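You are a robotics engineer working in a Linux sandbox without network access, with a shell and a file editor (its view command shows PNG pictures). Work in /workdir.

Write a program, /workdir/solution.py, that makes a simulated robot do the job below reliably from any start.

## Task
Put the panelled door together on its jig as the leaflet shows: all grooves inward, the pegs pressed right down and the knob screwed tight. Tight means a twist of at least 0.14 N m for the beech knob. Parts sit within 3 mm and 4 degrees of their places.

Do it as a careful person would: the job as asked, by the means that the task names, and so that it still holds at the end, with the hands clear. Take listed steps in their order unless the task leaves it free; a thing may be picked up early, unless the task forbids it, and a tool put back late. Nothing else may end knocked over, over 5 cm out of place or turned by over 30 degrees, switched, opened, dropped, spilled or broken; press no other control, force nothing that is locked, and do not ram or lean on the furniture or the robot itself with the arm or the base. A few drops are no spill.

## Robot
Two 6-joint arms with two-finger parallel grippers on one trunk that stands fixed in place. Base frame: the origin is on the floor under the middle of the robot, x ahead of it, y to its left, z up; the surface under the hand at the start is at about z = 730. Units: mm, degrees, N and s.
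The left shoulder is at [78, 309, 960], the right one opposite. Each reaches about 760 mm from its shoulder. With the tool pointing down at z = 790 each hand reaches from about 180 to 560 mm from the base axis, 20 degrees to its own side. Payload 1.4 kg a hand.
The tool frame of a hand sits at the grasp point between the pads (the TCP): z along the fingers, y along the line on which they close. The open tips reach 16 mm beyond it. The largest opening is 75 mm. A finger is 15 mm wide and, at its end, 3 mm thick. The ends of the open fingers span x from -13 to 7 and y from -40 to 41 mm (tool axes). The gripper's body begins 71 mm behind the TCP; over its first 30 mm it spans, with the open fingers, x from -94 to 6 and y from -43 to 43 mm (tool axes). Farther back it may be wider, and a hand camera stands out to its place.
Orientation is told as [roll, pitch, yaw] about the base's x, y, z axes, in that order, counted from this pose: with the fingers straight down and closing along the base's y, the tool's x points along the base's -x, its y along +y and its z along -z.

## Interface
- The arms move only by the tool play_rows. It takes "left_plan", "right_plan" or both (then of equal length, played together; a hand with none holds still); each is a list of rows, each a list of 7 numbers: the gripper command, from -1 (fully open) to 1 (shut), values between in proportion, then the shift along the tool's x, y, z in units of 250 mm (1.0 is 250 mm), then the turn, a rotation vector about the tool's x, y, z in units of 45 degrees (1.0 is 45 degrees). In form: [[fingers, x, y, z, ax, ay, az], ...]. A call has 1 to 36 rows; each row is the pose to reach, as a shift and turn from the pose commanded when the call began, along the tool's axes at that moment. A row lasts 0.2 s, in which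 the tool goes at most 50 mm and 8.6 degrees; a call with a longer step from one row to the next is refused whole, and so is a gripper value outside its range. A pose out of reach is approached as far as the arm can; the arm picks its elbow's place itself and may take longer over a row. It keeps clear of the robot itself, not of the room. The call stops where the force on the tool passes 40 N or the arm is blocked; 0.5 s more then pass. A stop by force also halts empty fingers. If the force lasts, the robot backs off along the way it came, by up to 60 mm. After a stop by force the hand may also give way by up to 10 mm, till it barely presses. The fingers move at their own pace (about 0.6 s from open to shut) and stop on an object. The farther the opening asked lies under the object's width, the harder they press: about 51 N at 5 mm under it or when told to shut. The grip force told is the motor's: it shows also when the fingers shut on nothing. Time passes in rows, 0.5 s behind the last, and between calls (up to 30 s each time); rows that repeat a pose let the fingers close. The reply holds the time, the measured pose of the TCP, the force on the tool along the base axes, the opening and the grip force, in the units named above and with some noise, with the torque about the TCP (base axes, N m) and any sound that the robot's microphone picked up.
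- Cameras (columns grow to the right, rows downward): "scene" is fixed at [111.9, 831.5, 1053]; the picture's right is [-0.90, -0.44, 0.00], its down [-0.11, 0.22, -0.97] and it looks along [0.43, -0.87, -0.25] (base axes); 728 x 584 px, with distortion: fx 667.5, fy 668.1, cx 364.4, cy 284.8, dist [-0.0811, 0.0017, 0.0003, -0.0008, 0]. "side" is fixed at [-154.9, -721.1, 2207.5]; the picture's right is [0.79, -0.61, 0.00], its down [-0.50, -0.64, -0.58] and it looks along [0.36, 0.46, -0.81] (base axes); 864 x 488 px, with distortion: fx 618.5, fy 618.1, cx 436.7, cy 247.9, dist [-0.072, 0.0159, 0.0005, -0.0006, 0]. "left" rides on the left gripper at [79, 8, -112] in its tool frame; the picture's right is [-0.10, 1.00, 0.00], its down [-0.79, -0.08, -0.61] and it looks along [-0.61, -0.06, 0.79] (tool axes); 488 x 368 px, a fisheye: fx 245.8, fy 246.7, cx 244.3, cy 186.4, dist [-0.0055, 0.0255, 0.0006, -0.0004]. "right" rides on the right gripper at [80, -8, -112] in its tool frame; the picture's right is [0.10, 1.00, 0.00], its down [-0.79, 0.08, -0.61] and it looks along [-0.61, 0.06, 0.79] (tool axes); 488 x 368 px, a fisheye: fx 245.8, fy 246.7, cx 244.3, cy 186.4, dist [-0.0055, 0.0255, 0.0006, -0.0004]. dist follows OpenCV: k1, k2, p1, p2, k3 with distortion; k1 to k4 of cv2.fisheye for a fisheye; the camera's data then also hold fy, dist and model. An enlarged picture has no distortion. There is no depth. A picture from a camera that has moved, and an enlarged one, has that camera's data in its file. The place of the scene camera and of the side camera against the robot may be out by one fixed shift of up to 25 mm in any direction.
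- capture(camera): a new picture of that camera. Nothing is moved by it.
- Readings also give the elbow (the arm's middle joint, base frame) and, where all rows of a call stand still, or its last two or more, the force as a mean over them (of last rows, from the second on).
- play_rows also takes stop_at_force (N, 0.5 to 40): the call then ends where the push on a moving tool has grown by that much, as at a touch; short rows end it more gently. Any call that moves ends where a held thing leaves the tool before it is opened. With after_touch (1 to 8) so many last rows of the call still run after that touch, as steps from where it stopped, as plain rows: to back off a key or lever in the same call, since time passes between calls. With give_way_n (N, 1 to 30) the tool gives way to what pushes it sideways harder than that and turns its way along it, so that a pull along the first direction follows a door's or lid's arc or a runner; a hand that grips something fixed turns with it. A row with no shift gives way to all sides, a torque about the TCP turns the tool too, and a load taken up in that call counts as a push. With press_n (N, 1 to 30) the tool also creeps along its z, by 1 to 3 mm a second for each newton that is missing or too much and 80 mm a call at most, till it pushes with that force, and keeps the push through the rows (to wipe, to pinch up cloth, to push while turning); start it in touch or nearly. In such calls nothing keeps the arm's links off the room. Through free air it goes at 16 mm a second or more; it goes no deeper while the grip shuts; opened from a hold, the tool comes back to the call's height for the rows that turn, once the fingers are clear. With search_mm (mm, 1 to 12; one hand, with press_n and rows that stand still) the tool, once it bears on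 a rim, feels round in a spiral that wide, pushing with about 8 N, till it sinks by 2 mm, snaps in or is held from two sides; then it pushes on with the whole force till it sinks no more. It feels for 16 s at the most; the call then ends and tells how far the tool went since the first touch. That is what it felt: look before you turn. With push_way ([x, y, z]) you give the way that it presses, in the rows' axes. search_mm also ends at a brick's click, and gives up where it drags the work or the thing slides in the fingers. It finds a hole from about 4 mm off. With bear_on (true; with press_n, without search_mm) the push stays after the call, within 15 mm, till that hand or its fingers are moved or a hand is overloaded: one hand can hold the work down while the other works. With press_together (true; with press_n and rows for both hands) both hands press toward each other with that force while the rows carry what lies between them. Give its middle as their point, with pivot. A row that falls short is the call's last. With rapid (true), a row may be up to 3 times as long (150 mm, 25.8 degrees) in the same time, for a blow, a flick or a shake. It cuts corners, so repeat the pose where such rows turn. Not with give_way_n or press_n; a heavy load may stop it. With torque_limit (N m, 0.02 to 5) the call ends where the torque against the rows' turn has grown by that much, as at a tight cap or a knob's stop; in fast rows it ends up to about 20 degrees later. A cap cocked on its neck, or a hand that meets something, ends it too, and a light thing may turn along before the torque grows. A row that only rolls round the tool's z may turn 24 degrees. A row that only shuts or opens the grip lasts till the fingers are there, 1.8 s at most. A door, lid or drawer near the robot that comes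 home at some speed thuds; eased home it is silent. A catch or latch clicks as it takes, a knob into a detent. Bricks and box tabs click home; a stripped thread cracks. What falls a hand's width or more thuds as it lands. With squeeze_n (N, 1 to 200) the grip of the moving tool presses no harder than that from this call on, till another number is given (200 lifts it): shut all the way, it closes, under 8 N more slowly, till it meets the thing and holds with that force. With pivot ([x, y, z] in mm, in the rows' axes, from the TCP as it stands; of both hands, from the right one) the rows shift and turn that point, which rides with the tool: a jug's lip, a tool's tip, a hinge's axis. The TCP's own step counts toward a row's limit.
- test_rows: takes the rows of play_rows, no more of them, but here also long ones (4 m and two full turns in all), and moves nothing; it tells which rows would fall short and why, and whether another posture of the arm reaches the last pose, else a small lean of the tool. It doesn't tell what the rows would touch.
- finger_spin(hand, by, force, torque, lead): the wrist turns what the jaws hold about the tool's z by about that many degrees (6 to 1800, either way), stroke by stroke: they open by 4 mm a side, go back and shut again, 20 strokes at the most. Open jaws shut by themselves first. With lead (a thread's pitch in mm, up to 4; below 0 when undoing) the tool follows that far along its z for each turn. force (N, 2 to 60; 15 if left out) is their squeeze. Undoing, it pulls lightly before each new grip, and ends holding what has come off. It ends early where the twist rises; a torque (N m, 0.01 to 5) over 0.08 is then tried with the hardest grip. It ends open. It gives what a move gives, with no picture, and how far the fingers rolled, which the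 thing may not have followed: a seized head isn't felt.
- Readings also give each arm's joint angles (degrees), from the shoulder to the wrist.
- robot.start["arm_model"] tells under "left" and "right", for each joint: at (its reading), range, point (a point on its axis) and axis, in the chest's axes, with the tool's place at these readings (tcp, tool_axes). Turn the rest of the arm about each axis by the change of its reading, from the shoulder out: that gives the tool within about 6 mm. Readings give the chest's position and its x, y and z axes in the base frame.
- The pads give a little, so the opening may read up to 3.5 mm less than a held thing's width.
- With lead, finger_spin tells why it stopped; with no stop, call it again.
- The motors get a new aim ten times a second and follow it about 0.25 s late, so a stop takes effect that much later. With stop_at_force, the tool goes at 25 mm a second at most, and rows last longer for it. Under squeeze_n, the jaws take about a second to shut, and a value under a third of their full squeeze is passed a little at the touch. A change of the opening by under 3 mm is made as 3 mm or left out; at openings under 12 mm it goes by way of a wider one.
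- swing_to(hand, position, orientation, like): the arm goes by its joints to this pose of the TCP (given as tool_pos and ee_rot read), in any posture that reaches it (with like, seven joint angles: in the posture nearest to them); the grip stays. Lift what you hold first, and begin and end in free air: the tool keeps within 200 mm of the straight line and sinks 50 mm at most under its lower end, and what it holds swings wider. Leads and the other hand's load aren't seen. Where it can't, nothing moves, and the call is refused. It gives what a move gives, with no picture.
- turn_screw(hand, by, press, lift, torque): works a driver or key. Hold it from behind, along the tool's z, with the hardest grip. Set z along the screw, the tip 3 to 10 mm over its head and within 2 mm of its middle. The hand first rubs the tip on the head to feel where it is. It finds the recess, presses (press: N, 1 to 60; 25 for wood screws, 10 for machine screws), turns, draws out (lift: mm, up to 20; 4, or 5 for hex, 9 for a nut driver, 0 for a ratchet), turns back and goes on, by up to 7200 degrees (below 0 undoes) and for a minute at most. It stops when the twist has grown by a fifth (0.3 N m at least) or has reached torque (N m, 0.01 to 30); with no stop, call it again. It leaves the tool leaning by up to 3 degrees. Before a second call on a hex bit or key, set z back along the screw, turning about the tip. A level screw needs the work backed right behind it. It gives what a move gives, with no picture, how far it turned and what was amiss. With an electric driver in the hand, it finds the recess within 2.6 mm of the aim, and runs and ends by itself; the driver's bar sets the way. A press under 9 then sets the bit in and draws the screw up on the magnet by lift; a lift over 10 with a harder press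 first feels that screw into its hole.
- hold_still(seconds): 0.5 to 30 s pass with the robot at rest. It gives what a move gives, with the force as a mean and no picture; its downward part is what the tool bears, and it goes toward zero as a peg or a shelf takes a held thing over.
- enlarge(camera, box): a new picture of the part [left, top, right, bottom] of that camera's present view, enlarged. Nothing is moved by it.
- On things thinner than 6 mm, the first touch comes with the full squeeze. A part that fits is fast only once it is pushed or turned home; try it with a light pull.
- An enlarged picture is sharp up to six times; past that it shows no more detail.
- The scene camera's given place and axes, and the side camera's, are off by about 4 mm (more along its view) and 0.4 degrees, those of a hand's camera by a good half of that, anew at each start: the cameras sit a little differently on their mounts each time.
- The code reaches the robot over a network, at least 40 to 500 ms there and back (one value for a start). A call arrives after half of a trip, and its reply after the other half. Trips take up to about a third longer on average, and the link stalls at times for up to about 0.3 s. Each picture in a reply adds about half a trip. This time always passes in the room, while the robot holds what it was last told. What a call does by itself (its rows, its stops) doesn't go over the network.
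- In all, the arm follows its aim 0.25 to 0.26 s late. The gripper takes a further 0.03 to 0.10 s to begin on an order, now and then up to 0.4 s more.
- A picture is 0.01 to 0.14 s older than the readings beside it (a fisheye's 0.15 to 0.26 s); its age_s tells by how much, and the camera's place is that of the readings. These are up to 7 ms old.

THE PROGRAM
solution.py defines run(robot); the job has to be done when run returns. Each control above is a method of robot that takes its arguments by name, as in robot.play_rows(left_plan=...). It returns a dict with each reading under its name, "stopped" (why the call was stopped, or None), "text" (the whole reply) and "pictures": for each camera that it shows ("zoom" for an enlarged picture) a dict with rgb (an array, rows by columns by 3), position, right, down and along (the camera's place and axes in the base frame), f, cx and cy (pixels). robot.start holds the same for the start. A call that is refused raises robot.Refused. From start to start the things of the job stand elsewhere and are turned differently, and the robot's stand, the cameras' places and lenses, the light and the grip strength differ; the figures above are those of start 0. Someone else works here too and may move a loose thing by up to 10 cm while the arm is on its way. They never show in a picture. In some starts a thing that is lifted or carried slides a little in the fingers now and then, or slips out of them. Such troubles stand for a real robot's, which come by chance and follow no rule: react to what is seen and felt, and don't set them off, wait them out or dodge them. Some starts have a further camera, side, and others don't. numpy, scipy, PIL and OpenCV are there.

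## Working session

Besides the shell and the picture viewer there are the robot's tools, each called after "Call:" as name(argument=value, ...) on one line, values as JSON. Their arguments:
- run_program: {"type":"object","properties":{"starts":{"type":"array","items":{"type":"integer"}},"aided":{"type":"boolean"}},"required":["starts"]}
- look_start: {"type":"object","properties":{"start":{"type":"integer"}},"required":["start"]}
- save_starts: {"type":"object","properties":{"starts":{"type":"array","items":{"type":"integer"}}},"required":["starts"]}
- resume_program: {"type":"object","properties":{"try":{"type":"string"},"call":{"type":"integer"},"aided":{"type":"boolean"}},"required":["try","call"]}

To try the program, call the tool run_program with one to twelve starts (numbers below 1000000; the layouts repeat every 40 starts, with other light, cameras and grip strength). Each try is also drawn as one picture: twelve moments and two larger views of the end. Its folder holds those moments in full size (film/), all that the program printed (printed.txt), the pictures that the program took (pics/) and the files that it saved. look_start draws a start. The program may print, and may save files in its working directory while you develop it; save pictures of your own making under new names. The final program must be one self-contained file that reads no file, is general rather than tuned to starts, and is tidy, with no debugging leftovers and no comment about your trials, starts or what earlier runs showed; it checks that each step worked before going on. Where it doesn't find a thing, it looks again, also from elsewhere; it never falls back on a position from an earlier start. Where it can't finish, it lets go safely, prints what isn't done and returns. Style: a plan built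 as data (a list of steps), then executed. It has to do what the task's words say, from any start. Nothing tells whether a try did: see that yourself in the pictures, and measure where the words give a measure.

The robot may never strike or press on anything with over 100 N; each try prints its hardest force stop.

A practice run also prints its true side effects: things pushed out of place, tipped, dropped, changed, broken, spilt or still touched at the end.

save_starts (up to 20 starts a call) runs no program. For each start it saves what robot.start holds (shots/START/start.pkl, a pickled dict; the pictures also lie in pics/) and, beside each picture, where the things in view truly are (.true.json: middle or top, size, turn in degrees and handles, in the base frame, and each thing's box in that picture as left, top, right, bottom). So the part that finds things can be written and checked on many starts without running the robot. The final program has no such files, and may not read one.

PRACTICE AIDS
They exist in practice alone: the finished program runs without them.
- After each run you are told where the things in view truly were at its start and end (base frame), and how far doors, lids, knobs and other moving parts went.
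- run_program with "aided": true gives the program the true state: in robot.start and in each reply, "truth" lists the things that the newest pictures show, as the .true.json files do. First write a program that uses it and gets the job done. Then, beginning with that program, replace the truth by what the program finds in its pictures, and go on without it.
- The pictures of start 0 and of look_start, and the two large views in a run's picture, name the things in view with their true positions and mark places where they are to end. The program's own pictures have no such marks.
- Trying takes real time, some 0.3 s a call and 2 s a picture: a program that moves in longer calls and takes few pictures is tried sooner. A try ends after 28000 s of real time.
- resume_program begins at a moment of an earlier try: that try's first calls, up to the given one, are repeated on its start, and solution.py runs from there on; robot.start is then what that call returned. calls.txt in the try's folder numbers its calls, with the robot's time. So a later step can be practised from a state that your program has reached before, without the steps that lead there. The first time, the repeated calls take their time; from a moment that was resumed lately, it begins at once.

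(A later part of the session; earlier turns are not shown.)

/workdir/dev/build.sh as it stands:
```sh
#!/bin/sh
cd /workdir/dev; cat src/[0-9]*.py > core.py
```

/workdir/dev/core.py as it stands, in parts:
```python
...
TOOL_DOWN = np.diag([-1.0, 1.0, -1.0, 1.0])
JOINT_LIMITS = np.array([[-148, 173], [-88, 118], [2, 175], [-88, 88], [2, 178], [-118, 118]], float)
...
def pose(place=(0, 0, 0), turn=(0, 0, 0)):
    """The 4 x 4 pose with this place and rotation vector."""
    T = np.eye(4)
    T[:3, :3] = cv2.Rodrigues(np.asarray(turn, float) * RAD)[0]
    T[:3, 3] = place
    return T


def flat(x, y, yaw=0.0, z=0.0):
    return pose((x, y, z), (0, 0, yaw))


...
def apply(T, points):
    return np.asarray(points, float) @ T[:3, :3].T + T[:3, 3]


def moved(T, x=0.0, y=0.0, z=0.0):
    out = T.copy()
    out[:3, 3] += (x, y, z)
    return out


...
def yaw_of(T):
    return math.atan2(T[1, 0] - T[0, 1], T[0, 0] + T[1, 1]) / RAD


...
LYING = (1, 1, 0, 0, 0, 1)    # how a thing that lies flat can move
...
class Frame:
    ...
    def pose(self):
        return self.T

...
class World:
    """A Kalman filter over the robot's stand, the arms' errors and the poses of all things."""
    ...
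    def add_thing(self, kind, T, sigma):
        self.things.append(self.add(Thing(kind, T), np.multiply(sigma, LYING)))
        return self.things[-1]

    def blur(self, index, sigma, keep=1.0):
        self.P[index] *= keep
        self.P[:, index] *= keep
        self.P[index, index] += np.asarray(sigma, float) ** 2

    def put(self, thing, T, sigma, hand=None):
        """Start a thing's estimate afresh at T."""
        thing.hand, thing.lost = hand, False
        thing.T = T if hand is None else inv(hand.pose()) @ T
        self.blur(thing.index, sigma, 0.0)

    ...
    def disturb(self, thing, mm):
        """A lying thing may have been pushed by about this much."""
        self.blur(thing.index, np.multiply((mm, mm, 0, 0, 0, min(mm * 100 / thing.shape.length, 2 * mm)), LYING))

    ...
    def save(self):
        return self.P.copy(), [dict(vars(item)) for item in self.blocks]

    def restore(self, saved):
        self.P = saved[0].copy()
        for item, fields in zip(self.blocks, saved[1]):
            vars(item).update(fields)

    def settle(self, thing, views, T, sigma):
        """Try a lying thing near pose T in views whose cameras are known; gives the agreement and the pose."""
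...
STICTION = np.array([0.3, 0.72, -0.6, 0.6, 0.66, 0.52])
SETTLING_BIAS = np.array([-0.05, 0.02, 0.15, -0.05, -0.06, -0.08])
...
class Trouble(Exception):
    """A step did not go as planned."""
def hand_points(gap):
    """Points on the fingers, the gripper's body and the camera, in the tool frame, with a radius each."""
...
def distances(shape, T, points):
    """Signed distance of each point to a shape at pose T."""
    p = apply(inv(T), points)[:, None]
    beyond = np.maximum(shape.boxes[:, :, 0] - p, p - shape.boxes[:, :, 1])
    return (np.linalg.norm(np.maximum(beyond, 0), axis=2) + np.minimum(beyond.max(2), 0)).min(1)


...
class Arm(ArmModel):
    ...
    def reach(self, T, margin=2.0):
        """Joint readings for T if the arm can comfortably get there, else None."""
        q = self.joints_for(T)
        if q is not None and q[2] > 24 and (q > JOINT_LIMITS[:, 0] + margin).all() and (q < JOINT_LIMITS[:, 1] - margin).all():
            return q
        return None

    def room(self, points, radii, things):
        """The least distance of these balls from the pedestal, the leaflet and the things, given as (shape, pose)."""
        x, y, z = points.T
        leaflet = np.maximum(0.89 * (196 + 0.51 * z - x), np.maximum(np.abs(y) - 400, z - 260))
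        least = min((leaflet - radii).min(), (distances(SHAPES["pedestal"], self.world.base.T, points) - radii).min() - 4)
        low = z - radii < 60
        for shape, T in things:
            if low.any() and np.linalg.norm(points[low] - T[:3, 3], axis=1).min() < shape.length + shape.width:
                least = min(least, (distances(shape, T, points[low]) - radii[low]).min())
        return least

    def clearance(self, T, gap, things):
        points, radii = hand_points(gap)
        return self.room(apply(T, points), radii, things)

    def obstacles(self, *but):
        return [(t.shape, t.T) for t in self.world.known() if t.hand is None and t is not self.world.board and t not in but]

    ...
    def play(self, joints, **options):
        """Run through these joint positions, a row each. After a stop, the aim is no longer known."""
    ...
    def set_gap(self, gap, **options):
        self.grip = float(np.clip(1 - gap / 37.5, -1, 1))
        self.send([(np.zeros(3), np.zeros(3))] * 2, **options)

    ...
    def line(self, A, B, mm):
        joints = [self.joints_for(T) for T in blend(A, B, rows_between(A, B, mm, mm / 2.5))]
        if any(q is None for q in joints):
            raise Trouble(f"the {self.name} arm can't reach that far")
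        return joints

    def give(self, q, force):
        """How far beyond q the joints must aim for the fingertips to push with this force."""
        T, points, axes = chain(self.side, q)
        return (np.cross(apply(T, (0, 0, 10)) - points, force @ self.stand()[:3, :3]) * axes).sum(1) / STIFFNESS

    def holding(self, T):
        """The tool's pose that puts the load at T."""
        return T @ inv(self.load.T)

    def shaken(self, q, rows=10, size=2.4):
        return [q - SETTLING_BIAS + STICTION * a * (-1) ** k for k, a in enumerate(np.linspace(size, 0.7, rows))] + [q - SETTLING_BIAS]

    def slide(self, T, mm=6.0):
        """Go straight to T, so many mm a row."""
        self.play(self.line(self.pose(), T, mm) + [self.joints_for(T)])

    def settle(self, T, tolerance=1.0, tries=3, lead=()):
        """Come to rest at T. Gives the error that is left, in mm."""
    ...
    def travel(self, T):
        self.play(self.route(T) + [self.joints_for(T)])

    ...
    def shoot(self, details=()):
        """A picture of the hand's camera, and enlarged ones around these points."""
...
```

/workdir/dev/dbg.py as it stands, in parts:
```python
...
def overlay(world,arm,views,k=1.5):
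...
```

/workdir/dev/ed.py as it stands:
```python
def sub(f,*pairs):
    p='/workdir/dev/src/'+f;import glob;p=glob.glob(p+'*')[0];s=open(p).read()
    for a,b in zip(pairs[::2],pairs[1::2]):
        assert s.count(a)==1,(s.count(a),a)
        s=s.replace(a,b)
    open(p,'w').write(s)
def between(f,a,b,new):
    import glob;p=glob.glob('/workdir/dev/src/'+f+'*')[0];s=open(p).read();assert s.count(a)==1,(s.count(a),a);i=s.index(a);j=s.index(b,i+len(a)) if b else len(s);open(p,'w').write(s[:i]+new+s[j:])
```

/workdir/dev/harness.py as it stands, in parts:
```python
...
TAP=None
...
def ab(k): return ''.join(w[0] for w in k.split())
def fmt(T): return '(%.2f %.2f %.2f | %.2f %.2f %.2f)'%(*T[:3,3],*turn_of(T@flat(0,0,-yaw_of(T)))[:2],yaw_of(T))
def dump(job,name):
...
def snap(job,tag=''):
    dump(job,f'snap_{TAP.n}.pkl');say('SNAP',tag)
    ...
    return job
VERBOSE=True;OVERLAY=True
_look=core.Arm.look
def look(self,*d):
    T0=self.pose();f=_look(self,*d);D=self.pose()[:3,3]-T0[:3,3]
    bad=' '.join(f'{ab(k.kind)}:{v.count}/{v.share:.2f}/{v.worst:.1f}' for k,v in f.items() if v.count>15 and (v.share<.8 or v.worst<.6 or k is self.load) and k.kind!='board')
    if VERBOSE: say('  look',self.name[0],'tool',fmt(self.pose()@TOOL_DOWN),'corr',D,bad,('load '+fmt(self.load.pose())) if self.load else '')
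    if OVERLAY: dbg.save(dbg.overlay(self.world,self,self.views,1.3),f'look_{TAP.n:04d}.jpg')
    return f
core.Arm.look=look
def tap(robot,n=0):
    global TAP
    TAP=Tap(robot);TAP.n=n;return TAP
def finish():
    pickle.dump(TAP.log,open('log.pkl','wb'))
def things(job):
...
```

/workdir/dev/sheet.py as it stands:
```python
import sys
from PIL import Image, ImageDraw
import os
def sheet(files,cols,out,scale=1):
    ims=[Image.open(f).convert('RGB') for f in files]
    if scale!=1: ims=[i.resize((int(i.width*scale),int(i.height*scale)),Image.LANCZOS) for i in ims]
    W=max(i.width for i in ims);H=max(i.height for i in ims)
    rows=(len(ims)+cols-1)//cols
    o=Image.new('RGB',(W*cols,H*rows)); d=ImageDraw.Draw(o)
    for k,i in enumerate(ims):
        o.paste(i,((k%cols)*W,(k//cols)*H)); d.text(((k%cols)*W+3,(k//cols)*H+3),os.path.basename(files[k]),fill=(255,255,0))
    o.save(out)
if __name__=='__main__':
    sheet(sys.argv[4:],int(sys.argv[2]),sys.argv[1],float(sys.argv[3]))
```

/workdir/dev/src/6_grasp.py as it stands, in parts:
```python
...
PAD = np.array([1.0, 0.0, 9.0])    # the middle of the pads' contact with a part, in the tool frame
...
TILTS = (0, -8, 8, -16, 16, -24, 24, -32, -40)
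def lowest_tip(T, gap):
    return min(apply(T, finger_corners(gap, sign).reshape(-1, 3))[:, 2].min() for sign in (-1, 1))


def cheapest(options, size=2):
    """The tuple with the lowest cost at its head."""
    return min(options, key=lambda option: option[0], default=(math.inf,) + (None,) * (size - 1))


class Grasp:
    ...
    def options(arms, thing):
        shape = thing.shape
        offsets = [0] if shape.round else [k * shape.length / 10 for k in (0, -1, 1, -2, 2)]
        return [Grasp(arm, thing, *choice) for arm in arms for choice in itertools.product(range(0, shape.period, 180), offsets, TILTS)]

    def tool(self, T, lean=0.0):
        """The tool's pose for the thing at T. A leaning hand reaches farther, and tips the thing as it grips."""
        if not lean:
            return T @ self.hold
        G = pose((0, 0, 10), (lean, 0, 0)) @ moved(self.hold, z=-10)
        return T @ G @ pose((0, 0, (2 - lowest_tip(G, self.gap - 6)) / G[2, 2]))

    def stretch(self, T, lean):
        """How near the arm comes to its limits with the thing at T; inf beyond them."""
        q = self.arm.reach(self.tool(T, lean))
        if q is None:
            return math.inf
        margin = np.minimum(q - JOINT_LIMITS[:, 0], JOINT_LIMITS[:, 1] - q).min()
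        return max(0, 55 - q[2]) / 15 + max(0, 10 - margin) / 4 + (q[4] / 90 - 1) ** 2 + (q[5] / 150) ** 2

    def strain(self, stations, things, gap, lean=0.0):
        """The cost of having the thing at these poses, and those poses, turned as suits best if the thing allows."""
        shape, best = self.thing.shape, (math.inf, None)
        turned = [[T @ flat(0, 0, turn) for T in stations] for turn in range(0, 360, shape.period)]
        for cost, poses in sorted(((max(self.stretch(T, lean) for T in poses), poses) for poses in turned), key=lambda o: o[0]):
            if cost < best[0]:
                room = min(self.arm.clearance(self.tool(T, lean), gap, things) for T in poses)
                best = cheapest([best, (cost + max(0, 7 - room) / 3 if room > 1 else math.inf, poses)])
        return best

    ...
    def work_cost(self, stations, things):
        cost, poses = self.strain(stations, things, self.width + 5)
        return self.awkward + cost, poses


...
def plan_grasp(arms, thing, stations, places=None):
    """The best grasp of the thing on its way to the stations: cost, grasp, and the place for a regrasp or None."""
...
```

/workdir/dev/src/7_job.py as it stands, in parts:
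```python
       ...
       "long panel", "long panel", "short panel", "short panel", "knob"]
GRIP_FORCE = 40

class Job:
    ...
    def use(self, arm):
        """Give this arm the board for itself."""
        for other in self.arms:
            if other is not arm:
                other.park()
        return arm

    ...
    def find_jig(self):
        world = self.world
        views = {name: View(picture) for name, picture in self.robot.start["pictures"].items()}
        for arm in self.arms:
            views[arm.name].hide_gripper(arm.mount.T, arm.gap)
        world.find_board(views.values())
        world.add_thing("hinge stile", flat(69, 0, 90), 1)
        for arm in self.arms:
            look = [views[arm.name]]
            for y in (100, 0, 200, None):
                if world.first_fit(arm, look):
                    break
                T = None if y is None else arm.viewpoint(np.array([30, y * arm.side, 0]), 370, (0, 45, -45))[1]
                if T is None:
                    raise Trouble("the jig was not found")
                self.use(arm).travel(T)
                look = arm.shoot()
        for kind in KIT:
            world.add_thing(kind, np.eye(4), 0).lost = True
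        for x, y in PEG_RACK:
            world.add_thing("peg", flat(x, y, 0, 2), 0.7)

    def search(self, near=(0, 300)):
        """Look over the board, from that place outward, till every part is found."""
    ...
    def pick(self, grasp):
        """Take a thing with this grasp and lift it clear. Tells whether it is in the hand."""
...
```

```bash
cd /workdir/dev; cat > /tmp/e.py <<'EOF'
import sys;sys.path.insert(0,'/workdir/dev')
from ed import *
sub('5','''    def holding(self, T):''','''    def aim(self, T, force=(0, 0, 0)):
        q = self.line(T, T, 1)[0]
        return q + self.give(q, np.asarray(force, float))

    def holding(self, T):''',
'''    def slide(self, T, mm=6.0):''','''    def trembling(self, joints, size=1.2):
        return [q - SETTLING_BIAS + STICTION * size * (-1) ** k for k, q in enumerate(joints)] + [joints[-1] - SETTLING_BIAS]

    def slide(self, T, mm=6.0):''')
open('/workdir/dev/src/6_grasp.py','a').write('''

def plan_push(arms, thing, y, goal):
    """The best way to push a thing along x to its goal with shut fingers at y: cost, arm, the tool's pose at first touch."""
    things, (points, _), options = arms[0].obstacles(thing), hand_points(0), []
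    way = goal[0, 3] - thing.T[0, 3]
    for arm, yaw, tilt, lean in itertools.product(arms, (-90, 90), TILTS[:7], (0, -10, 10, -20, 20)):
        T = pose(turn=(0, lean, 0)) @ flat(0, 0, yaw) @ pose(turn=(0, tilt, 0)) @ TOOL_DOWN @ pose(-PAD)
        T = moved(T, apply(thing.T, thing.shape.edges)[:, 0].min() - 25, y, 4 - lowest_tip(T, 0))
        cost = (tilt / 14) ** 2 + (lean / 8) ** 2
        if cost < cheapest(options)[0] and arm.reach(moved(T, 25 + way)) is not None:
            for _ in range(4):
                T = moved(T, distances(thing.shape, thing.T, apply(T, points)).min())
            cost += max(arm.stretch(moved(T, x)) for x in (-7, way + 2))
            room = min(arm.clearance(moved(T, x), 0, things) for x in (-7, way))
            options.append((cost + max(0, 7 - room) / 3 if room > 1 else math.inf, arm, T))
    return cheapest(options, 3)
''')
between('6','    def stretch(self, T, lean):','    def strain(','')
sub('6','self.stretch(T, lean) for T','self.arm.stretch(self.tool(T, lean)) for T')
sub('5','''    def room(self, points''','''    def stretch(self, T):
        """A cost for how near the arm comes to its limits at T; inf beyond them."""
        q = self.reach(T)
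        if q is None:
            return math.inf
        margin = np.minimum(q - JOINT_LIMITS[:, 0], JOINT_LIMITS[:, 1] - q).min()
        return max(0, 55 - q[2]) / 15 + max(0, 10 - margin) / 4 + (q[4] / 90 - 1) ** 2 + (q[5] / 150) ** 2

    def room(self, points''')
sub('7','GRIP_FORCE = 40','''GRIP_FORCE, LIGHT_GRIP = 40, 6
SLIP = np.array([1.0, 0.1, 0.6, 0.3, 1.5, 0.2])    # how a held thing may shift between the pads''')
open('/workdir/dev/src/7_job.py','a').write('''
    def check_load(self, grasp, *details):
        """Look how the thing sits in the fingers."""
        arm, load, world = grasp.arm, grasp.thing, self.world
        if arm.gap < grasp.width - 5:
            arm.load, load.hand, load.lost = None, None, True
            raise Trouble(f"the {load.kind} slipped out of the fingers")
        arm.views, before, results = arm.shoot(details), world.save(), []
        for spread in (1, 4, 8):
            world.blur(load.index, SLIP * spread)
            fit = world.take_in(arm, arm.views)[load]
            results.append((-fit.hits * (1.2 - spread / 40), world.save()))
            if fit.share > 0.8 and fit.worst > 0.5:
                return
            world.restore(before)
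        world.restore(cheapest(results)[1])

    def bring(self, grasp, T, height=2.0):
        """Carry the load to rest this high over T."""
        arm = grasp.arm
        arm.travel(arm.holding(moved(T, z=height + 8)))
        self.check_load(grasp)
        arm.settle(arm.holding(moved(T, z=height)), tries=1)
        self.check_load(grasp)

    def release(self, grasp, room=20.0):
        """Let go of the load, which lies on something, draw the hand up and look at it."""
        arm, thing = grasp.arm, grasp.thing
        arm.play([arm.q - SETTLING_BIAS] * 2)
        T = thing.pose()
        arm.set_gap(min(75, grasp.width + room), squeeze_n=200)
        arm.load = None
        self.world.put(thing, flat(T[0, 3], T[1, 3], yaw_of(T)), np.multiply(1.5, LYING))
        arm.slide(moved(arm.pose(), z=thing.shape.height + 12 - lowest_tip(grasp.hold, 0)), 4)
        return arm.look()[thing]

    def put_down(self, grasp, T):
        arm = grasp.arm
        T = grasp.strain([T], arm.obstacles(), grasp.gap)[1][0]
        self.bring(grasp, T)
        arm.play(arm.shaken(arm.aim(arm.holding(T), (0, 0, -2))))
        self.release(grasp)

    def take(self, thing, stations):
        """Get the thing into a hand that can bring it through the stations. Gives the grasp, and the stations turned to suit."""
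        for _ in range(6):
            if thing.lost:
                self.search(thing.T[:2, 3])
            cost, grasp, via = plan_grasp(self.arms, thing, stations)
            if cost == math.inf:
                raise Trouble(f"no hand can take the {thing.kind} to its place")
            if self.pick(grasp):
                self.check_load(grasp)
                if via is None:
                    return grasp, grasp.work_cost(stations, grasp.arm.obstacles())[1]
                self.put_down(grasp, via)
        raise Trouble(f"the {thing.kind} could not be taken")

    # -- sliding parts together

    def stir(self, mm):
        """The parts of the door may have shifted."""
        for thing in self.world.things:
            if thing.goal is not None and thing.hand is None:
                self.world.disturb(thing, mm)

    def feed(self, grasp, start, end, beyond):
        """Slide the load along the board from start to end, wagging it where it sticks. Tells whether it got there.

        The grip is light, so the load stays flat however the soft wrist gives. The aim may lie so far beyond the end.
        """
        arm, load, stalls = grasp.arm, grasp.thing, 0
        arm.play(arm.shaken(arm.aim(arm.holding(start), (0, 0, -2.5))))
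        arm.set_gap(0, squeeze_n=LIGHT_GRIP)
        while stalls < 6:
            x = load.pose()[0, 3]
            lead = min(10 + 2 * stalls, end[0, 3] + beyond + stalls - x)
            sway, turn = (0, 2, 3, 4, 5, 6)[stalls], (0, 0.5, 1.5, 2, 3, 3)[stalls]
            rows = []
            for k in range(16 if stalls else 8):
                phase, along = k * math.pi / 4, min(1, (k + 1) / 5) * lead
                T = moved(start, x + 0.3 * along - start[0, 3], sway * math.sin(phase)) @ flat(0, 0, -turn * math.cos(phase))
                rows.append(arm.aim(arm.holding(T), (0.14 * along, 0, -2)))
            arm.play(arm.trembling(rows + [arm.aim(arm.holding(moved(start, x + 0.3 * lead - start[0, 3])), (0.14 * lead, 0, -2))]))
            self.stir(0.4)
            self.check_load(grasp)
            if load.pose()[0, 3] > end[0, 3] - (1.0 if beyond > 5 else 3.0):
                return True
            stalls = 0 if load.pose()[0, 3] > x + 3 else stalls + 1
        return False

    def nudge(self, thing, goal):
        """Push a lying thing on along x with shut fingers, till it is at its goal."""
        _, arm, touch = plan_push(self.arms, thing, thing.T[1, 3], goal)
        if arm is None:
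            raise Trouble(f"no hand can push the {thing.kind}")
        self.use(arm).set_gap(0, squeeze_n=200)
        arm.travel(moved(touch, -7, 0, 20))
        arm.look()
        arm.settle(moved(touch, -7), tries=1, lead=arm.line(arm.pose(), moved(touch, -7, 0, 3), 6))
        offset, extra = thing.T[0, 3] - touch[0, 3], 0.0
        for _ in range(8):
            short = goal[0, 3] - thing.T[0, 3]
            if short < 0.8:
                break
            target = moved(touch, goal[0, 3] - offset - touch[0, 3] + extra - (2 if short > 5 else 0))
            arm.play(arm.trembling(arm.line(arm.pose(), target, 2) + [arm.aim(target)] * 3, 1.0))
            x = max(thing.T[0, 3], arm.pose()[0, 3] + offset)
            self.world.put(thing, moved(thing.T, x - thing.T[0, 3]), np.multiply(1.5, LYING))
            self.stir(0.3)
            arm.look()
            extra += 0.8 * (goal[0, 3] - thing.T[0, 3]) * (short <= 5)
        arm.slide(moved(arm.pose(), -5), 2.5)
        arm.slide(moved(arm.pose(), z=28))

    def choose(self, kind, goal, stations):
        """The part that is meant for this goal: of those not yet used, the easiest to bring there."""
        free = [t for t in self.world.things if t.kind == kind and t.goal is None]
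        thing = min(free, key=lambda t: plan_grasp(self.arms, t, stations)[0]) if len(free) > 1 else free[0]
        thing.goal = goal
        return thing

    def slide_in(self, kind, goal, entry, let_go):
        """Slide a part in along x from entry. It is let go at let_go, and pushed on with the fingertips if that is short."""
        goal = flat(*goal)
        stations = [moved(goal, x - goal[0, 3]) for x in (entry, let_go)]
        thing = self.choose(kind, goal, stations)
        grasp, (start, end) = self.take(thing, stations)
        self.bring(grasp, start)
        held_home = let_go == goal[0, 3]
        if not self.feed(grasp, start, end, 8 if held_home else 1):
            raise Trouble(f"the {kind} sticks")
        self.release(grasp, 20 if held_home else 9)
        if thing.T[0, 3] < goal[0, 3] - 1.2:
            self.nudge(thing, goal)
''')
open('/workdir/dev/src/8_plan.py','w').write('''

# ------------------------------------------------------------------ the plan

# Each step: what it does, the method, and the method's arguments. Goals are (x, y, yaw) on the board.
PLAN = [
    ("middle rail", Job.slide_in, dict(kind="middle rail", goal=(-11.5, 26, 0), entry=-43, let_go=-11.5)),
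    ("right end rail", Job.slide_in, dict(kind="end rail", goal=(-11.5, -140, 0), entry=-43, let_go=-11.5)),
    ("left end rail", Job.slide_in, dict(kind="end rail", goal=(-11.5, 140, 180), entry=-43, let_go=-11.5)),
    ("first short panel", Job.slide_in, dict(kind="short panel", goal=(27, 82, 90), entry=-106, let_go=9)),
    ("first long panel", Job.slide_in, dict(kind="long panel", goal=(27, -56, 90), entry=-106, let_go=9)),
    ("short muntin", Job.slide_in, dict(kind="short muntin", goal=(-11.5, 82, 90), entry=-93, let_go=-30)),
    ("long muntin", Job.slide_in, dict(kind="long muntin", goal=(-11.5, -56, 90), entry=-93, let_go=-30)),
    ("second short panel", Job.slide_in, dict(kind="short panel", goal=(-50, 82, 90), entry=-106, let_go=-68)),
    ("second long panel", Job.slide_in, dict(kind="long panel", goal=(-50, -56, 90), entry=-106, let_go=-68)),
]
''')
sub('7','world.add_thing("hinge stile", flat(69, 0, 90), 1)','world.add_thing("hinge stile", flat(69, 0, 90), 1).goal = flat(69.5, 0, 90)')
EOF
python3 /tmp/e.py; ./build.sh
python3 - <<'EOF'
s=open('/workdir/dev/harness.py').read()
i=s.index('VERBOSE=True');j=s.index('def tap(')
s=s[:i]+'''VERBOSE=0;OVERLAY=True;LINES=[]
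def note(*a):
    LINES.append(f'[{TAP.n} {TAP.t:.0f}s] '+' '.join(map(str,a)))
    if VERBOSE: print(LINES[-1],flush=True)
def say(*a):
    LINES.append(f'[{TAP.n} {TAP.t:.0f}s] '+' '.join(map(str,a)));print(LINES[-1],flush=True)
_take=core.World.take_in
def take_in(W,arm,views):
    T0=arm.pose();f=_take(W,arm,views);D=arm.pose()[:3,3]-T0[:3,3]
    if TAP is None: return f
    bad=' '.join(f'{ab(k.kind)}:{v.count}/{v.share:.2f}/{v.worst:.1f}' for k,v in f.items() if (v.count>15 and (v.share<.8 or v.worst<.6) or k is arm.load or k is FOCUS[0]) and k.kind!='board')
    t=arm.load or FOCUS[0]
    note(' look',arm.name[0],fmt(arm.pose()@TOOL_DOWN),'corr',D.round(1),bad,(('L' if arm.load else 'F')+fmt(t.pose())) if t else '',np.array(arm.reply[arm.name+'_ft_force']),arm.gap)
    if OVERLAY: dbg.save(dbg.overlay(W,arm,views,1.3),f'look_{TAP.n:04d}.jpg')
    return f
core.World.take_in=take_in
FOCUS=[None]
def trace(name,show):
    f=getattr(core.Job,name)
    def g(self,*a,**k):
        note('>',name,show(*a,**k));r=f(self,*a,**k)
        if isinstance(r,bool): note('<',name,r)
        return r
    setattr(core.Job,name,g)
def _g(g,*a,**k): FOCUS[0]=g.thing;return f'{g.thing.kind} {g.arm.name} off{g.offset:.0f} tilt{g.tilt}'
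for n in ('pick','put_down','feed','release'): trace(n,_g)
trace('nudge',lambda t,*a,**k:t.kind)
def steps(robot,run=None,n=0,first=0,last=99):
    """Run PLAN[first:last], from the start or from a snapshot."""
    r=tap(robot,n)
    try:
        if run: job=load(f'/workdir/runs/{run}/snap_{n}.pkl',r)
        else: job=Job(r);job.find_jig();job.search()
        for k,(name,f,args) in list(enumerate(PLAN))[first:last]:
            dump(job,f'snap_{TAP.n}.pkl');n0=TAP.n;f(job,**args);say(k,name,f'(from {n0})',fmt(FOCUS[0].pose()))
        snap(job)
    except Trouble as e: say('TROUBLE',e);snap(job)
    finally: finish()
'''+s[j:]
s=s.replace("    pickle.dump(TAP.log,open('log.pkl','wb'))","    pickle.dump(TAP.log,open('log.pkl','wb'));open('trace.txt','w').write('\\n'.join(LINES)+'\\n')")
s=s.replace("def fmt(T): return '(%.2f %.2f %.2f | %.2f %.2f %.2f)'","def fmt(T): return '(%.1f %.1f %.1f|%.1f %.1f %.1f)'")
open('/workdir/dev/harness.py','w').write(s)
EOF
cat > ../solution.py <<'EOF'
import sys;sys.path.insert(0,'/workdir/dev')
from harness import *
def run(robot): steps(robot,'013_start8',12)
EOF
```

```text
(no output)
```

Call:
resume_program(try="013_start8", call=12)

```text
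start 8: the program ran to its end; ended at 494 s after 236 calls; force stops 0; side effects: none; picture: runs/017_start8/film.png
truly, at the start (base frame, mm): knob stile middle [582.0, 55.0, 766.0], turned -90.0 degrees; end rail middle [497.0, 277.0, 760.0], turned -90.0 degrees; end rail middle [497.0, 417.0, 760.0], turned -90.0 degrees; middle rail middle [497.0, 347.0, 760.0], turned -90.0 degrees; long muntin middle [359.0, 345.0, 760.0], turned -90.0 degrees; short muntin middle [297.0, 325.0, 760.0], turned -90.0 degrees; long panel middle [563.0, -230.0, 759.0], turned -90.0 degrees; short panel middle [387.0, -177.0, 759.0], turned -90.0 degrees; long panel middle [476.0, -230.0, 759.0], turned -90.0 degrees; short panel middle [387.0, -294.0, 759.0], turned -90.0 degrees; walnut peg middle [307.0, -150.0, 769.0], turned -90.0 degrees; walnut peg middle [307.0, -188.0, 769.0], turned -90.0 degrees; walnut peg middle [307.0, -226.0, 769.0], turned -90.0 degrees; walnut peg middle [307.0, -264.0, 769.0], turned -90.0 degrees; beech knob middle [307.0, -317.0, 765.0], turned -90.0 degrees; door jig board middle [435.0, 55.0, 747.0], turned -90.0 degrees
truly, at the end (base frame, mm): knob stile middle [582.0, 55.0, 766.0], turned -90.0 degrees; end rail middle [423.0, -84.0, 760.0], turned -91.0 degrees; end rail middle [423.0, 196.0, 760.0], turned 90.0 degrees; middle rail middle [423.0, 83.0, 760.0], turned -91.0 degrees; long muntin middle [359.0, 345.0, 760.0], turned -90.0 degrees; short muntin middle [297.0, 325.0, 760.0], turned -90.0 degrees; long panel middle [563.0, -230.0, 759.0], turned -90.0 degrees; short panel middle [462.0, 138.0, 759.0], turned -91.0 degrees; long panel middle [444.0, 0.0, 759.0], turned -90.0 degrees; short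 panel middle [387.0, -294.0, 759.0], turned -90.0 degrees; walnut peg middle [307.0, -150.0, 769.0], turned -90.0 degrees; walnut peg middle [307.0, -188.0, 769.0], turned -90.0 degrees; walnut peg middle [307.0, -226.0, 769.0], turned -90.0 degrees; walnut peg middle [307.0, -264.0, 769.0], turned -90.0 degrees; beech knob middle [307.0, -317.0, 765.0], turned -90.0 degrees; door jig board middle [435.0, 55.0, 747.0], turned -90.0 degrees
[42 125s] 0 middle rail (from 12) (-11.7 25.9 0.0|0.0 0.0 -0.2)
[69 173s] 1 right end rail (from 42) (-11.7 -139.5 0.0|0.0 0.0 0.0)
[127 286s] 2 left end rail (from 69) (-12.2 139.7 0.0|0.0 0.0 -180.0)
[194 399s] 3 first short panel (from 127) (27.0 82.5 0.0|0.0 0.0 -89.2)
[248 494s] TROUBLE the right arm can't reach that far
[248 494s] SNAP
```

```bash
cd /workdir; cut -c1-170 runs/017_start8/trace.txt | tail -62
```

```text
[130 295s]  look l (-43.0 -227.3 56.0|-24.4 -1.1 -89.6) corr [ 1.4  1.2 -0.2] sp:68/1.00/1.0 F(-48.1 -232.2 0.0|0.0 0.0 90.0) [-0.4 -0.3  1.5] 74.9
[135 308s] < pick True
[136 308s]  look l (-52.4 -225.3 35.7|-23.0 0.6 -89.9) corr [-0.7 -0.4 -1.1] sp:52/0.96/0.8 p:18/0.78/0.6 L(-52.8 -225.2 9.5|-0.9 0.8 -89.7) [ 0.2 -0.6 -1.3] 54.9
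[138 315s]  look l (-106.2 81.9 39.3|-21.8 -0.4 -90.5) corr [-0.5 -0.4  0.1] sp:45/0.93/0.8 L(-105.9 82.9 13.2|0.2 -0.5 -89.7) [ 0.1 -0.3  0. ] 54.9
[140 318s]  look l (-108.7 82.4 26.9|-21.6 0.4 -90.6) corr [ 0.1 -0.1 -0.3] sp:41/0.93/0.8 L(-108.8 82.9 0.8|-1.7 0.2 -89.8) [ 0.6 -0.6 -1.4] 54.9
[140 318s] > feed short panel left off0 tilt-24
[144 325s]  look l (-101.4 81.8 26.7|-19.5 -1.0 -90.6) corr [-0.3  0.3  0.1] sp:40/1.00/1.0 L(-101.0 81.0 0.7|-0.2 -1.3 -89.9) [-1.4  0.1  0.3] 55.3
[146 328s]  look l (-94.4 83.5 26.5|-18.7 -0.6 -90.6) corr [-0.3  0.2 -0.3] sp:36/1.00/1.0 L(-94.1 82.4 0.4|-0.2 -0.9 -90.1) [ 0.5 -1.1 -0.1] 55.3
[148 331s]  look l (-87.9 85.1 26.4|-17.9 -0.7 -90.2) corr [-0.1 -0.2  0.1] sp:41/1.00/1.0 L(-87.7 84.0 0.4|-0.1 -0.8 -89.8) [-0.8 -0.4  0.1] 55.3
[150 334s]  look l (-79.9 83.6 26.1|-17.5 -1.0 -90.5) corr [-0.1  0.2  0.2] sp:37/1.00/1.0 L(-79.6 82.6 0.3|-0.1 -1.1 -90.1) [0.6 0.2 0.6] 55.3
[152 336s]  look l (-73.0 83.0 26.1|-17.4 -0.8 -90.5) corr [0.1 0.  0.1] sp:32/1.00/1.0 L(-72.7 81.9 0.2|0.0 -0.9 -90.1) [-0.9  0.3  2.5] 55.3
[154 339s]  look l (-66.2 83.4 26.1|-17.0 -0.9 -90.4) corr [-0.3 -0.5  0.1] sp:28/1.00/1.0 L(-66.0 82.3 0.4|-0.1 -1.0 -90.1) [-0.6  0.6 -0.9] 55.3
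[156 342s]  look l (-58.9 83.7 26.0|-16.8 -1.0 -90.3) corr [-0.1 -0.3 -0.1] sp:25/1.00/1.0 L(-58.6 82.6 0.4|-0.2 -1.1 -90.0) [-0.8  0.   0.5] 55.3
[158 345s]  look l (-51.3 84.5 25.9|-16.5 -1.1 -90.0) corr [-0.  -0.1  0.1] sp:24/0.96/0.9 L(-51.1 83.5 0.3|0.1 -1.0 -89.7) [ 0.4  0.3 -1.1] 55.3
[160 348s]  look l (-44.8 84.3 25.8|-16.4 -1.0 -90.2) corr [-0.1  0.   0.2] sp:30/0.97/0.9 L(-44.7 84.4 -0.0|0.6 -0.8 -90.1) [-0.2  0.5  1. ] 55.3
[162 351s]  look l (-38.5 83.2 25.8|-16.8 -1.2 -90.1) corr [-0.1  0.  -0.2] sp:20/0.90/0.6 L(-38.3 83.4 -0.1|0.3 -0.9 -90.0) [-0.9 -0.2 -1.2] 55.3
[164 354s]  look l (-31.5 83.5 25.9|-16.7 -1.3 -89.8) corr [0.3 0.5 0.2] sp:28/0.96/0.9 L(-31.3 84.4 0.0|0.7 -0.8 -89.7) [-0.4  0.2 -1.1] 55.3
[166 357s]  look l (-25.9 82.4 25.5|-17.0 -1.3 -89.9) corr [0.2 0.2 0.2] sp:28/0.96/0.9 L(-25.7 83.6 -0.3|0.9 -0.8 -89.8) [-0.3  1.   0.2] 55.3
[168 360s]  look l (-19.5 82.1 25.5|-17.5 -1.3 -90.1) corr [-0.3 -0.2  0. ] sp:26/1.00/1.0 L(-19.3 83.3 -0.2|0.7 -0.8 -89.9) [-0.3  1.  -0.6] 55.6
[170 363s]  look l (-13.6 82.8 25.5|-17.7 -1.5 -90.0) corr [-0.  -0.2  0.2] sp:28/1.00/1.0 L(-13.3 84.1 -0.1|0.5 -0.8 -89.8) [-0.5  0.1  0.7] 55.6
[172 366s]  look l (-7.4 82.2 25.5|-17.9 -1.5 -90.2) corr [-0.1 -0.1 -0.1] sp:27/1.00/1.0 L(-7.1 83.7 0.0|0.4 -0.8 -89.9) [ 1.2 -0.3 -1.2] 55.6
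[174 368s]  look l (-1.2 81.8 25.4|-17.9 -1.5 -90.2) corr [-0.1 -0.4  0.1] sp:26/1.00/1.0 L(-0.9 83.5 0.1|0.4 -0.8 -89.9) [-1.3  0.4  0.7] 55.6
[176 371s]  look l (5.5 81.8 25.3|-18.1 -1.4 -90.2) corr [-0.1  0.  -0.1] sp:28/1.00/1.0 L(5.8 83.7 0.1|0.1 -0.6 -89.9) [-0.6 -0.6 -0.7] 55.6
[178 374s]  look l (6.3 81.7 25.1|-17.7 -0.9 -90.3) corr [ 0.  -0.2 -0. ] sp:29/0.97/0.9 L(6.3 83.8 0.1|0.1 -0.1 -90.1) [ 0.3  0.3 -0.1] 55.6
[178 374s] < feed True
[178 374s] > release short panel left off0 tilt-24
[182 379s]  look l (2.3 83.3 44.0|-17.3 0.1 -90.2) corr [ 0.1  0.2 -0.4] sp:35/1.00/1.0 F(5.5 82.5 0.0|0.0 0.0 -89.9) [ 0.1  0.1 -0.3] 64.4
[182 379s] > nudge short panel
[185 383s]  look l (-31.8 81.8 45.7|-0.7 -0.6 -90.0) corr [0.9 0.5 0.3] sp:30/1.00/1.0 F(5.5 82.5 0.0|0.0 0.0 -89.9) [0.4 0.4 0.2] 0.0
[188 391s]  look l (-9.2 80.8 22.2|0.2 -0.0 -90.1) corr [-0.2 -0.9 -0.1] hs:54/0.74/0.4 sp:7/0.00/0.0 F(24.5 82.5 0.0|0.0 0.0 -89.9) [-0.6  0.8  0.2] 0.0
[190 394s]  look l (-7.6 81.0 21.7|-0.1 0.1 -90.2) corr [-0.3 -0.8  0.3] sp:6/1.00/1.0 F(23.9 82.5 0.0|0.0 0.0 -89.2) [ 0.5  0.  -0.3] 0.0
[192 396s]  look l (-5.1 82.2 20.5|-0.0 0.2 -90.1) corr [0.1 0.  0.1] hs:53/0.79/0.5 sp:5/1.00/1.0 F(27.0 82.5 0.0|0.0 0.0 -89.2) [-0.5 -0.4 -0.7] 0.0
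[194 399s] 3 first short panel (from 127) (27.0 82.5 0.0|0.0 0.0 -89.2)
[194 399s] > pick long panel right off0 tilt0
[198 413s]  look r (40.3 -286.4 48.2|0.2 -0.2 89.4) corr [-1.5 -1.9 -0.8] lp:94/0.97/0.8 k:30/0.33/0.0 p:21/0.76/0.9 F(41.2 -285.6 -0.0|0.0 0.0 90.1) [0.2 0.2 0.3] 74.9
[203 426s] < pick True
[204 426s]  look r (37.1 -283.0 34.8|-0.0 1.0 90.4) corr [-0.2  1.1 -0.6] lp:71/1.00/1.0 k:20/0.25/0.0 p:20/0.65/0.0 p:23/0.65/0.0 p:22/0.68/0.8 p:22/0.73/0.8 L(36.6 -287
[206 432s]  look r (-103.6 -50.5 33.4|0.9 -0.2 90.3) corr [-0.6 -1.7 -1.2] lp:60/0.95/0.8 L(-103.7 -54.8 12.9|0.7 0.1 90.0) [ 0.2  0.  -1.4] 55.3
[208 436s]  look r (-107.0 -51.0 21.1|-0.3 -0.2 90.4) corr [-0.7  0.2 -0.7] lp:65/0.97/0.8 L(-107.1 -55.4 0.6|0.2 0.1 90.1) [ 0.7 -0.3 -0.6] 55.3
[208 436s] > feed long panel right off0 tilt0
[212 442s]  look r (-102.4 -50.0 20.8|-0.6 -0.7 90.4) corr [-0.9  0.6  0.1] lp:64/0.98/0.9 L(-102.3 -54.4 0.4|0.2 -0.4 90.2) [-2.2 -1.5  0. ] 55.6
[214 445s]  look r (-96.4 -49.7 20.4|-0.9 -0.6 90.2) corr [-0.6  0.3  0.1] mr:16/0.75/0.9 lp:60/0.98/0.9 L(-96.3 -54.2 0.3|0.3 -0.4 90.1) [0.  0.5 2. ] 55.6
[216 448s]  look r (-89.5 -50.1 20.3|-1.2 -0.8 90.0) corr [-0.3 -0.2 -0.3] mr:21/0.57/0.4 lp:57/0.98/0.9 L(-89.4 -54.6 0.5|0.3 -0.6 89.9) [0.5 0.6 1.1] 55.6
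[218 451s]  look r (-82.5 -48.7 20.0|-1.2 -0.8 89.9) corr [ 0.4 -0.2 -0. ] mr:19/0.63/0.6 lp:57/0.98/0.9 L(-82.3 -53.3 0.5|0.3 -0.8 89.9) [-1.2 -1.8  1.9] 55.6
[220 454s]  look r (-77.0 -48.6 19.4|-1.5 -0.3 90.1) corr [-0.5  0.5  0.2] lp:55/0.96/0.9 L(-76.9 -53.1 0.2|0.3 -0.5 90.1) [0.5 0.1 2.8] 55.6
[222 457s]  look r (-71.1 -48.7 19.2|-1.8 -0.2 90.0) corr [-0.4  0.2 -0.1] lp:49/1.00/1.0 L(-71.0 -53.2 0.3|0.5 -0.4 89.9) [-0.6  0.8  2.9] 55.6
[224 460s]  look r (-64.1 -48.7 19.2|-2.3 -0.4 90.0) corr [-0.   0.1 -0.1] lp:43/0.98/0.9 L(-63.9 -53.2 0.5|0.6 -0.6 89.9) [-1.1 -1.   1. ] 55.6
[226 463s]  look r (-57.1 -49.2 19.2|-2.7 -0.4 90.0) corr [-0.2  0.3  0.1] lp:40/1.00/1.0 L(-57.0 -53.7 0.7|0.6 -0.6 90.0) [-1.4  0.   1.8] 55.6
[228 466s]  look r (-47.8 -49.2 19.1|-3.0 -0.8 89.7) corr [ 0.4 -0.3  0.2] lp:36/0.97/0.9 L(-47.6 -53.8 0.9|0.7 -1.0 89.7) [-0.9 -0.7  0.8] 55.6
[230 468s]  look r (-42.8 -48.9 18.7|-3.7 -0.1 89.9) corr [-0.5  0.4 -0. ] lp:35/0.97/0.9 L(-42.7 -53.7 0.7|0.5 -0.3 89.9) [-1.1 -0.8  1.1] 55.6
[232 471s]  look r (-36.1 -48.8 18.6|-4.2 -0.5 89.8) corr [-0.  -0.2 -0. ] lp:36/0.97/0.9 L(-35.9 -53.8 0.8|0.4 -0.7 89.9) [-1.   0.8  2.4] 55.6
[234 474s]  look r (-29.4 -49.2 18.4|-4.4 -0.3 89.7) corr [-0.3  0.3  0.1] lp:35/0.97/0.9 L(-29.4 -54.2 0.8|0.5 -0.5 89.8) [-0.9 -0.6  0.7] 55.6
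[236 477s]  look r (-21.4 -49.4 18.3|-4.5 -0.5 90.0) corr [0.2 0.2 0.3] lp:35/0.94/0.9 L(-21.3 -54.4 0.8|0.4 -0.7 90.1) [-1.6 -1.6  1.3] 55.6
[238 480s]  look r (-14.8 -49.4 18.2|-4.8 -0.3 89.7) corr [-0.   0.3  0.1] lp:35/1.00/1.0 L(-14.7 -54.5 0.8|0.3 -0.5 89.8) [-2.5 -1.2  0.9] 55.6
[240 483s]  look r (-8.6 -49.3 17.9|-5.1 -0.4 89.6) corr [-0.   0.1  0.1] lp:35/1.00/1.0 L(-8.5 -54.5 0.7|0.1 -0.6 89.7) [-1.9 -0.3  2.8] 56.0
[242 486s]  look r (-2.3 -49.9 17.3|-5.1 -0.2 89.8) corr [-0.  -0.  -0.2] lp:35/1.00/1.0 L(-2.3 -55.1 0.6|0.1 -0.3 89.8) [-0.4  0.7  1. ] 55.6
[244 489s]  look r (5.3 -49.6 17.2|-5.1 -0.6 89.6) corr [ 0.2 -0.1 -0.2] lp:34/0.97/0.9 L(5.4 -54.8 0.8|0.3 -0.7 89.6) [1.3 1.3 2.6] 55.6
[246 492s]  look r (8.2 -49.9 16.2|-5.1 -0.2 89.9) corr [0.1 0.1 0.3] lp:34/1.00/1.0 L(8.3 -55.1 0.5|0.4 -0.3 89.9) [0.8 0.4 2.6] 56.0
[246 492s] < feed True
[246 492s] > release long panel right off0 tilt0
[248 494s] TROUBLE the right arm can't reach that far
[248 494s] SNAP 
```

```bash
cd /workdir; python3 dev/sheet.py /tmp/s.png 2 1.0 runs/017_start8/look_0182.jpg runs/017_start8/look_0185.jpg runs/017_start8/look_0192.jpg runs/017_start8/look_0246.jpg
```

```text
(no output)
```

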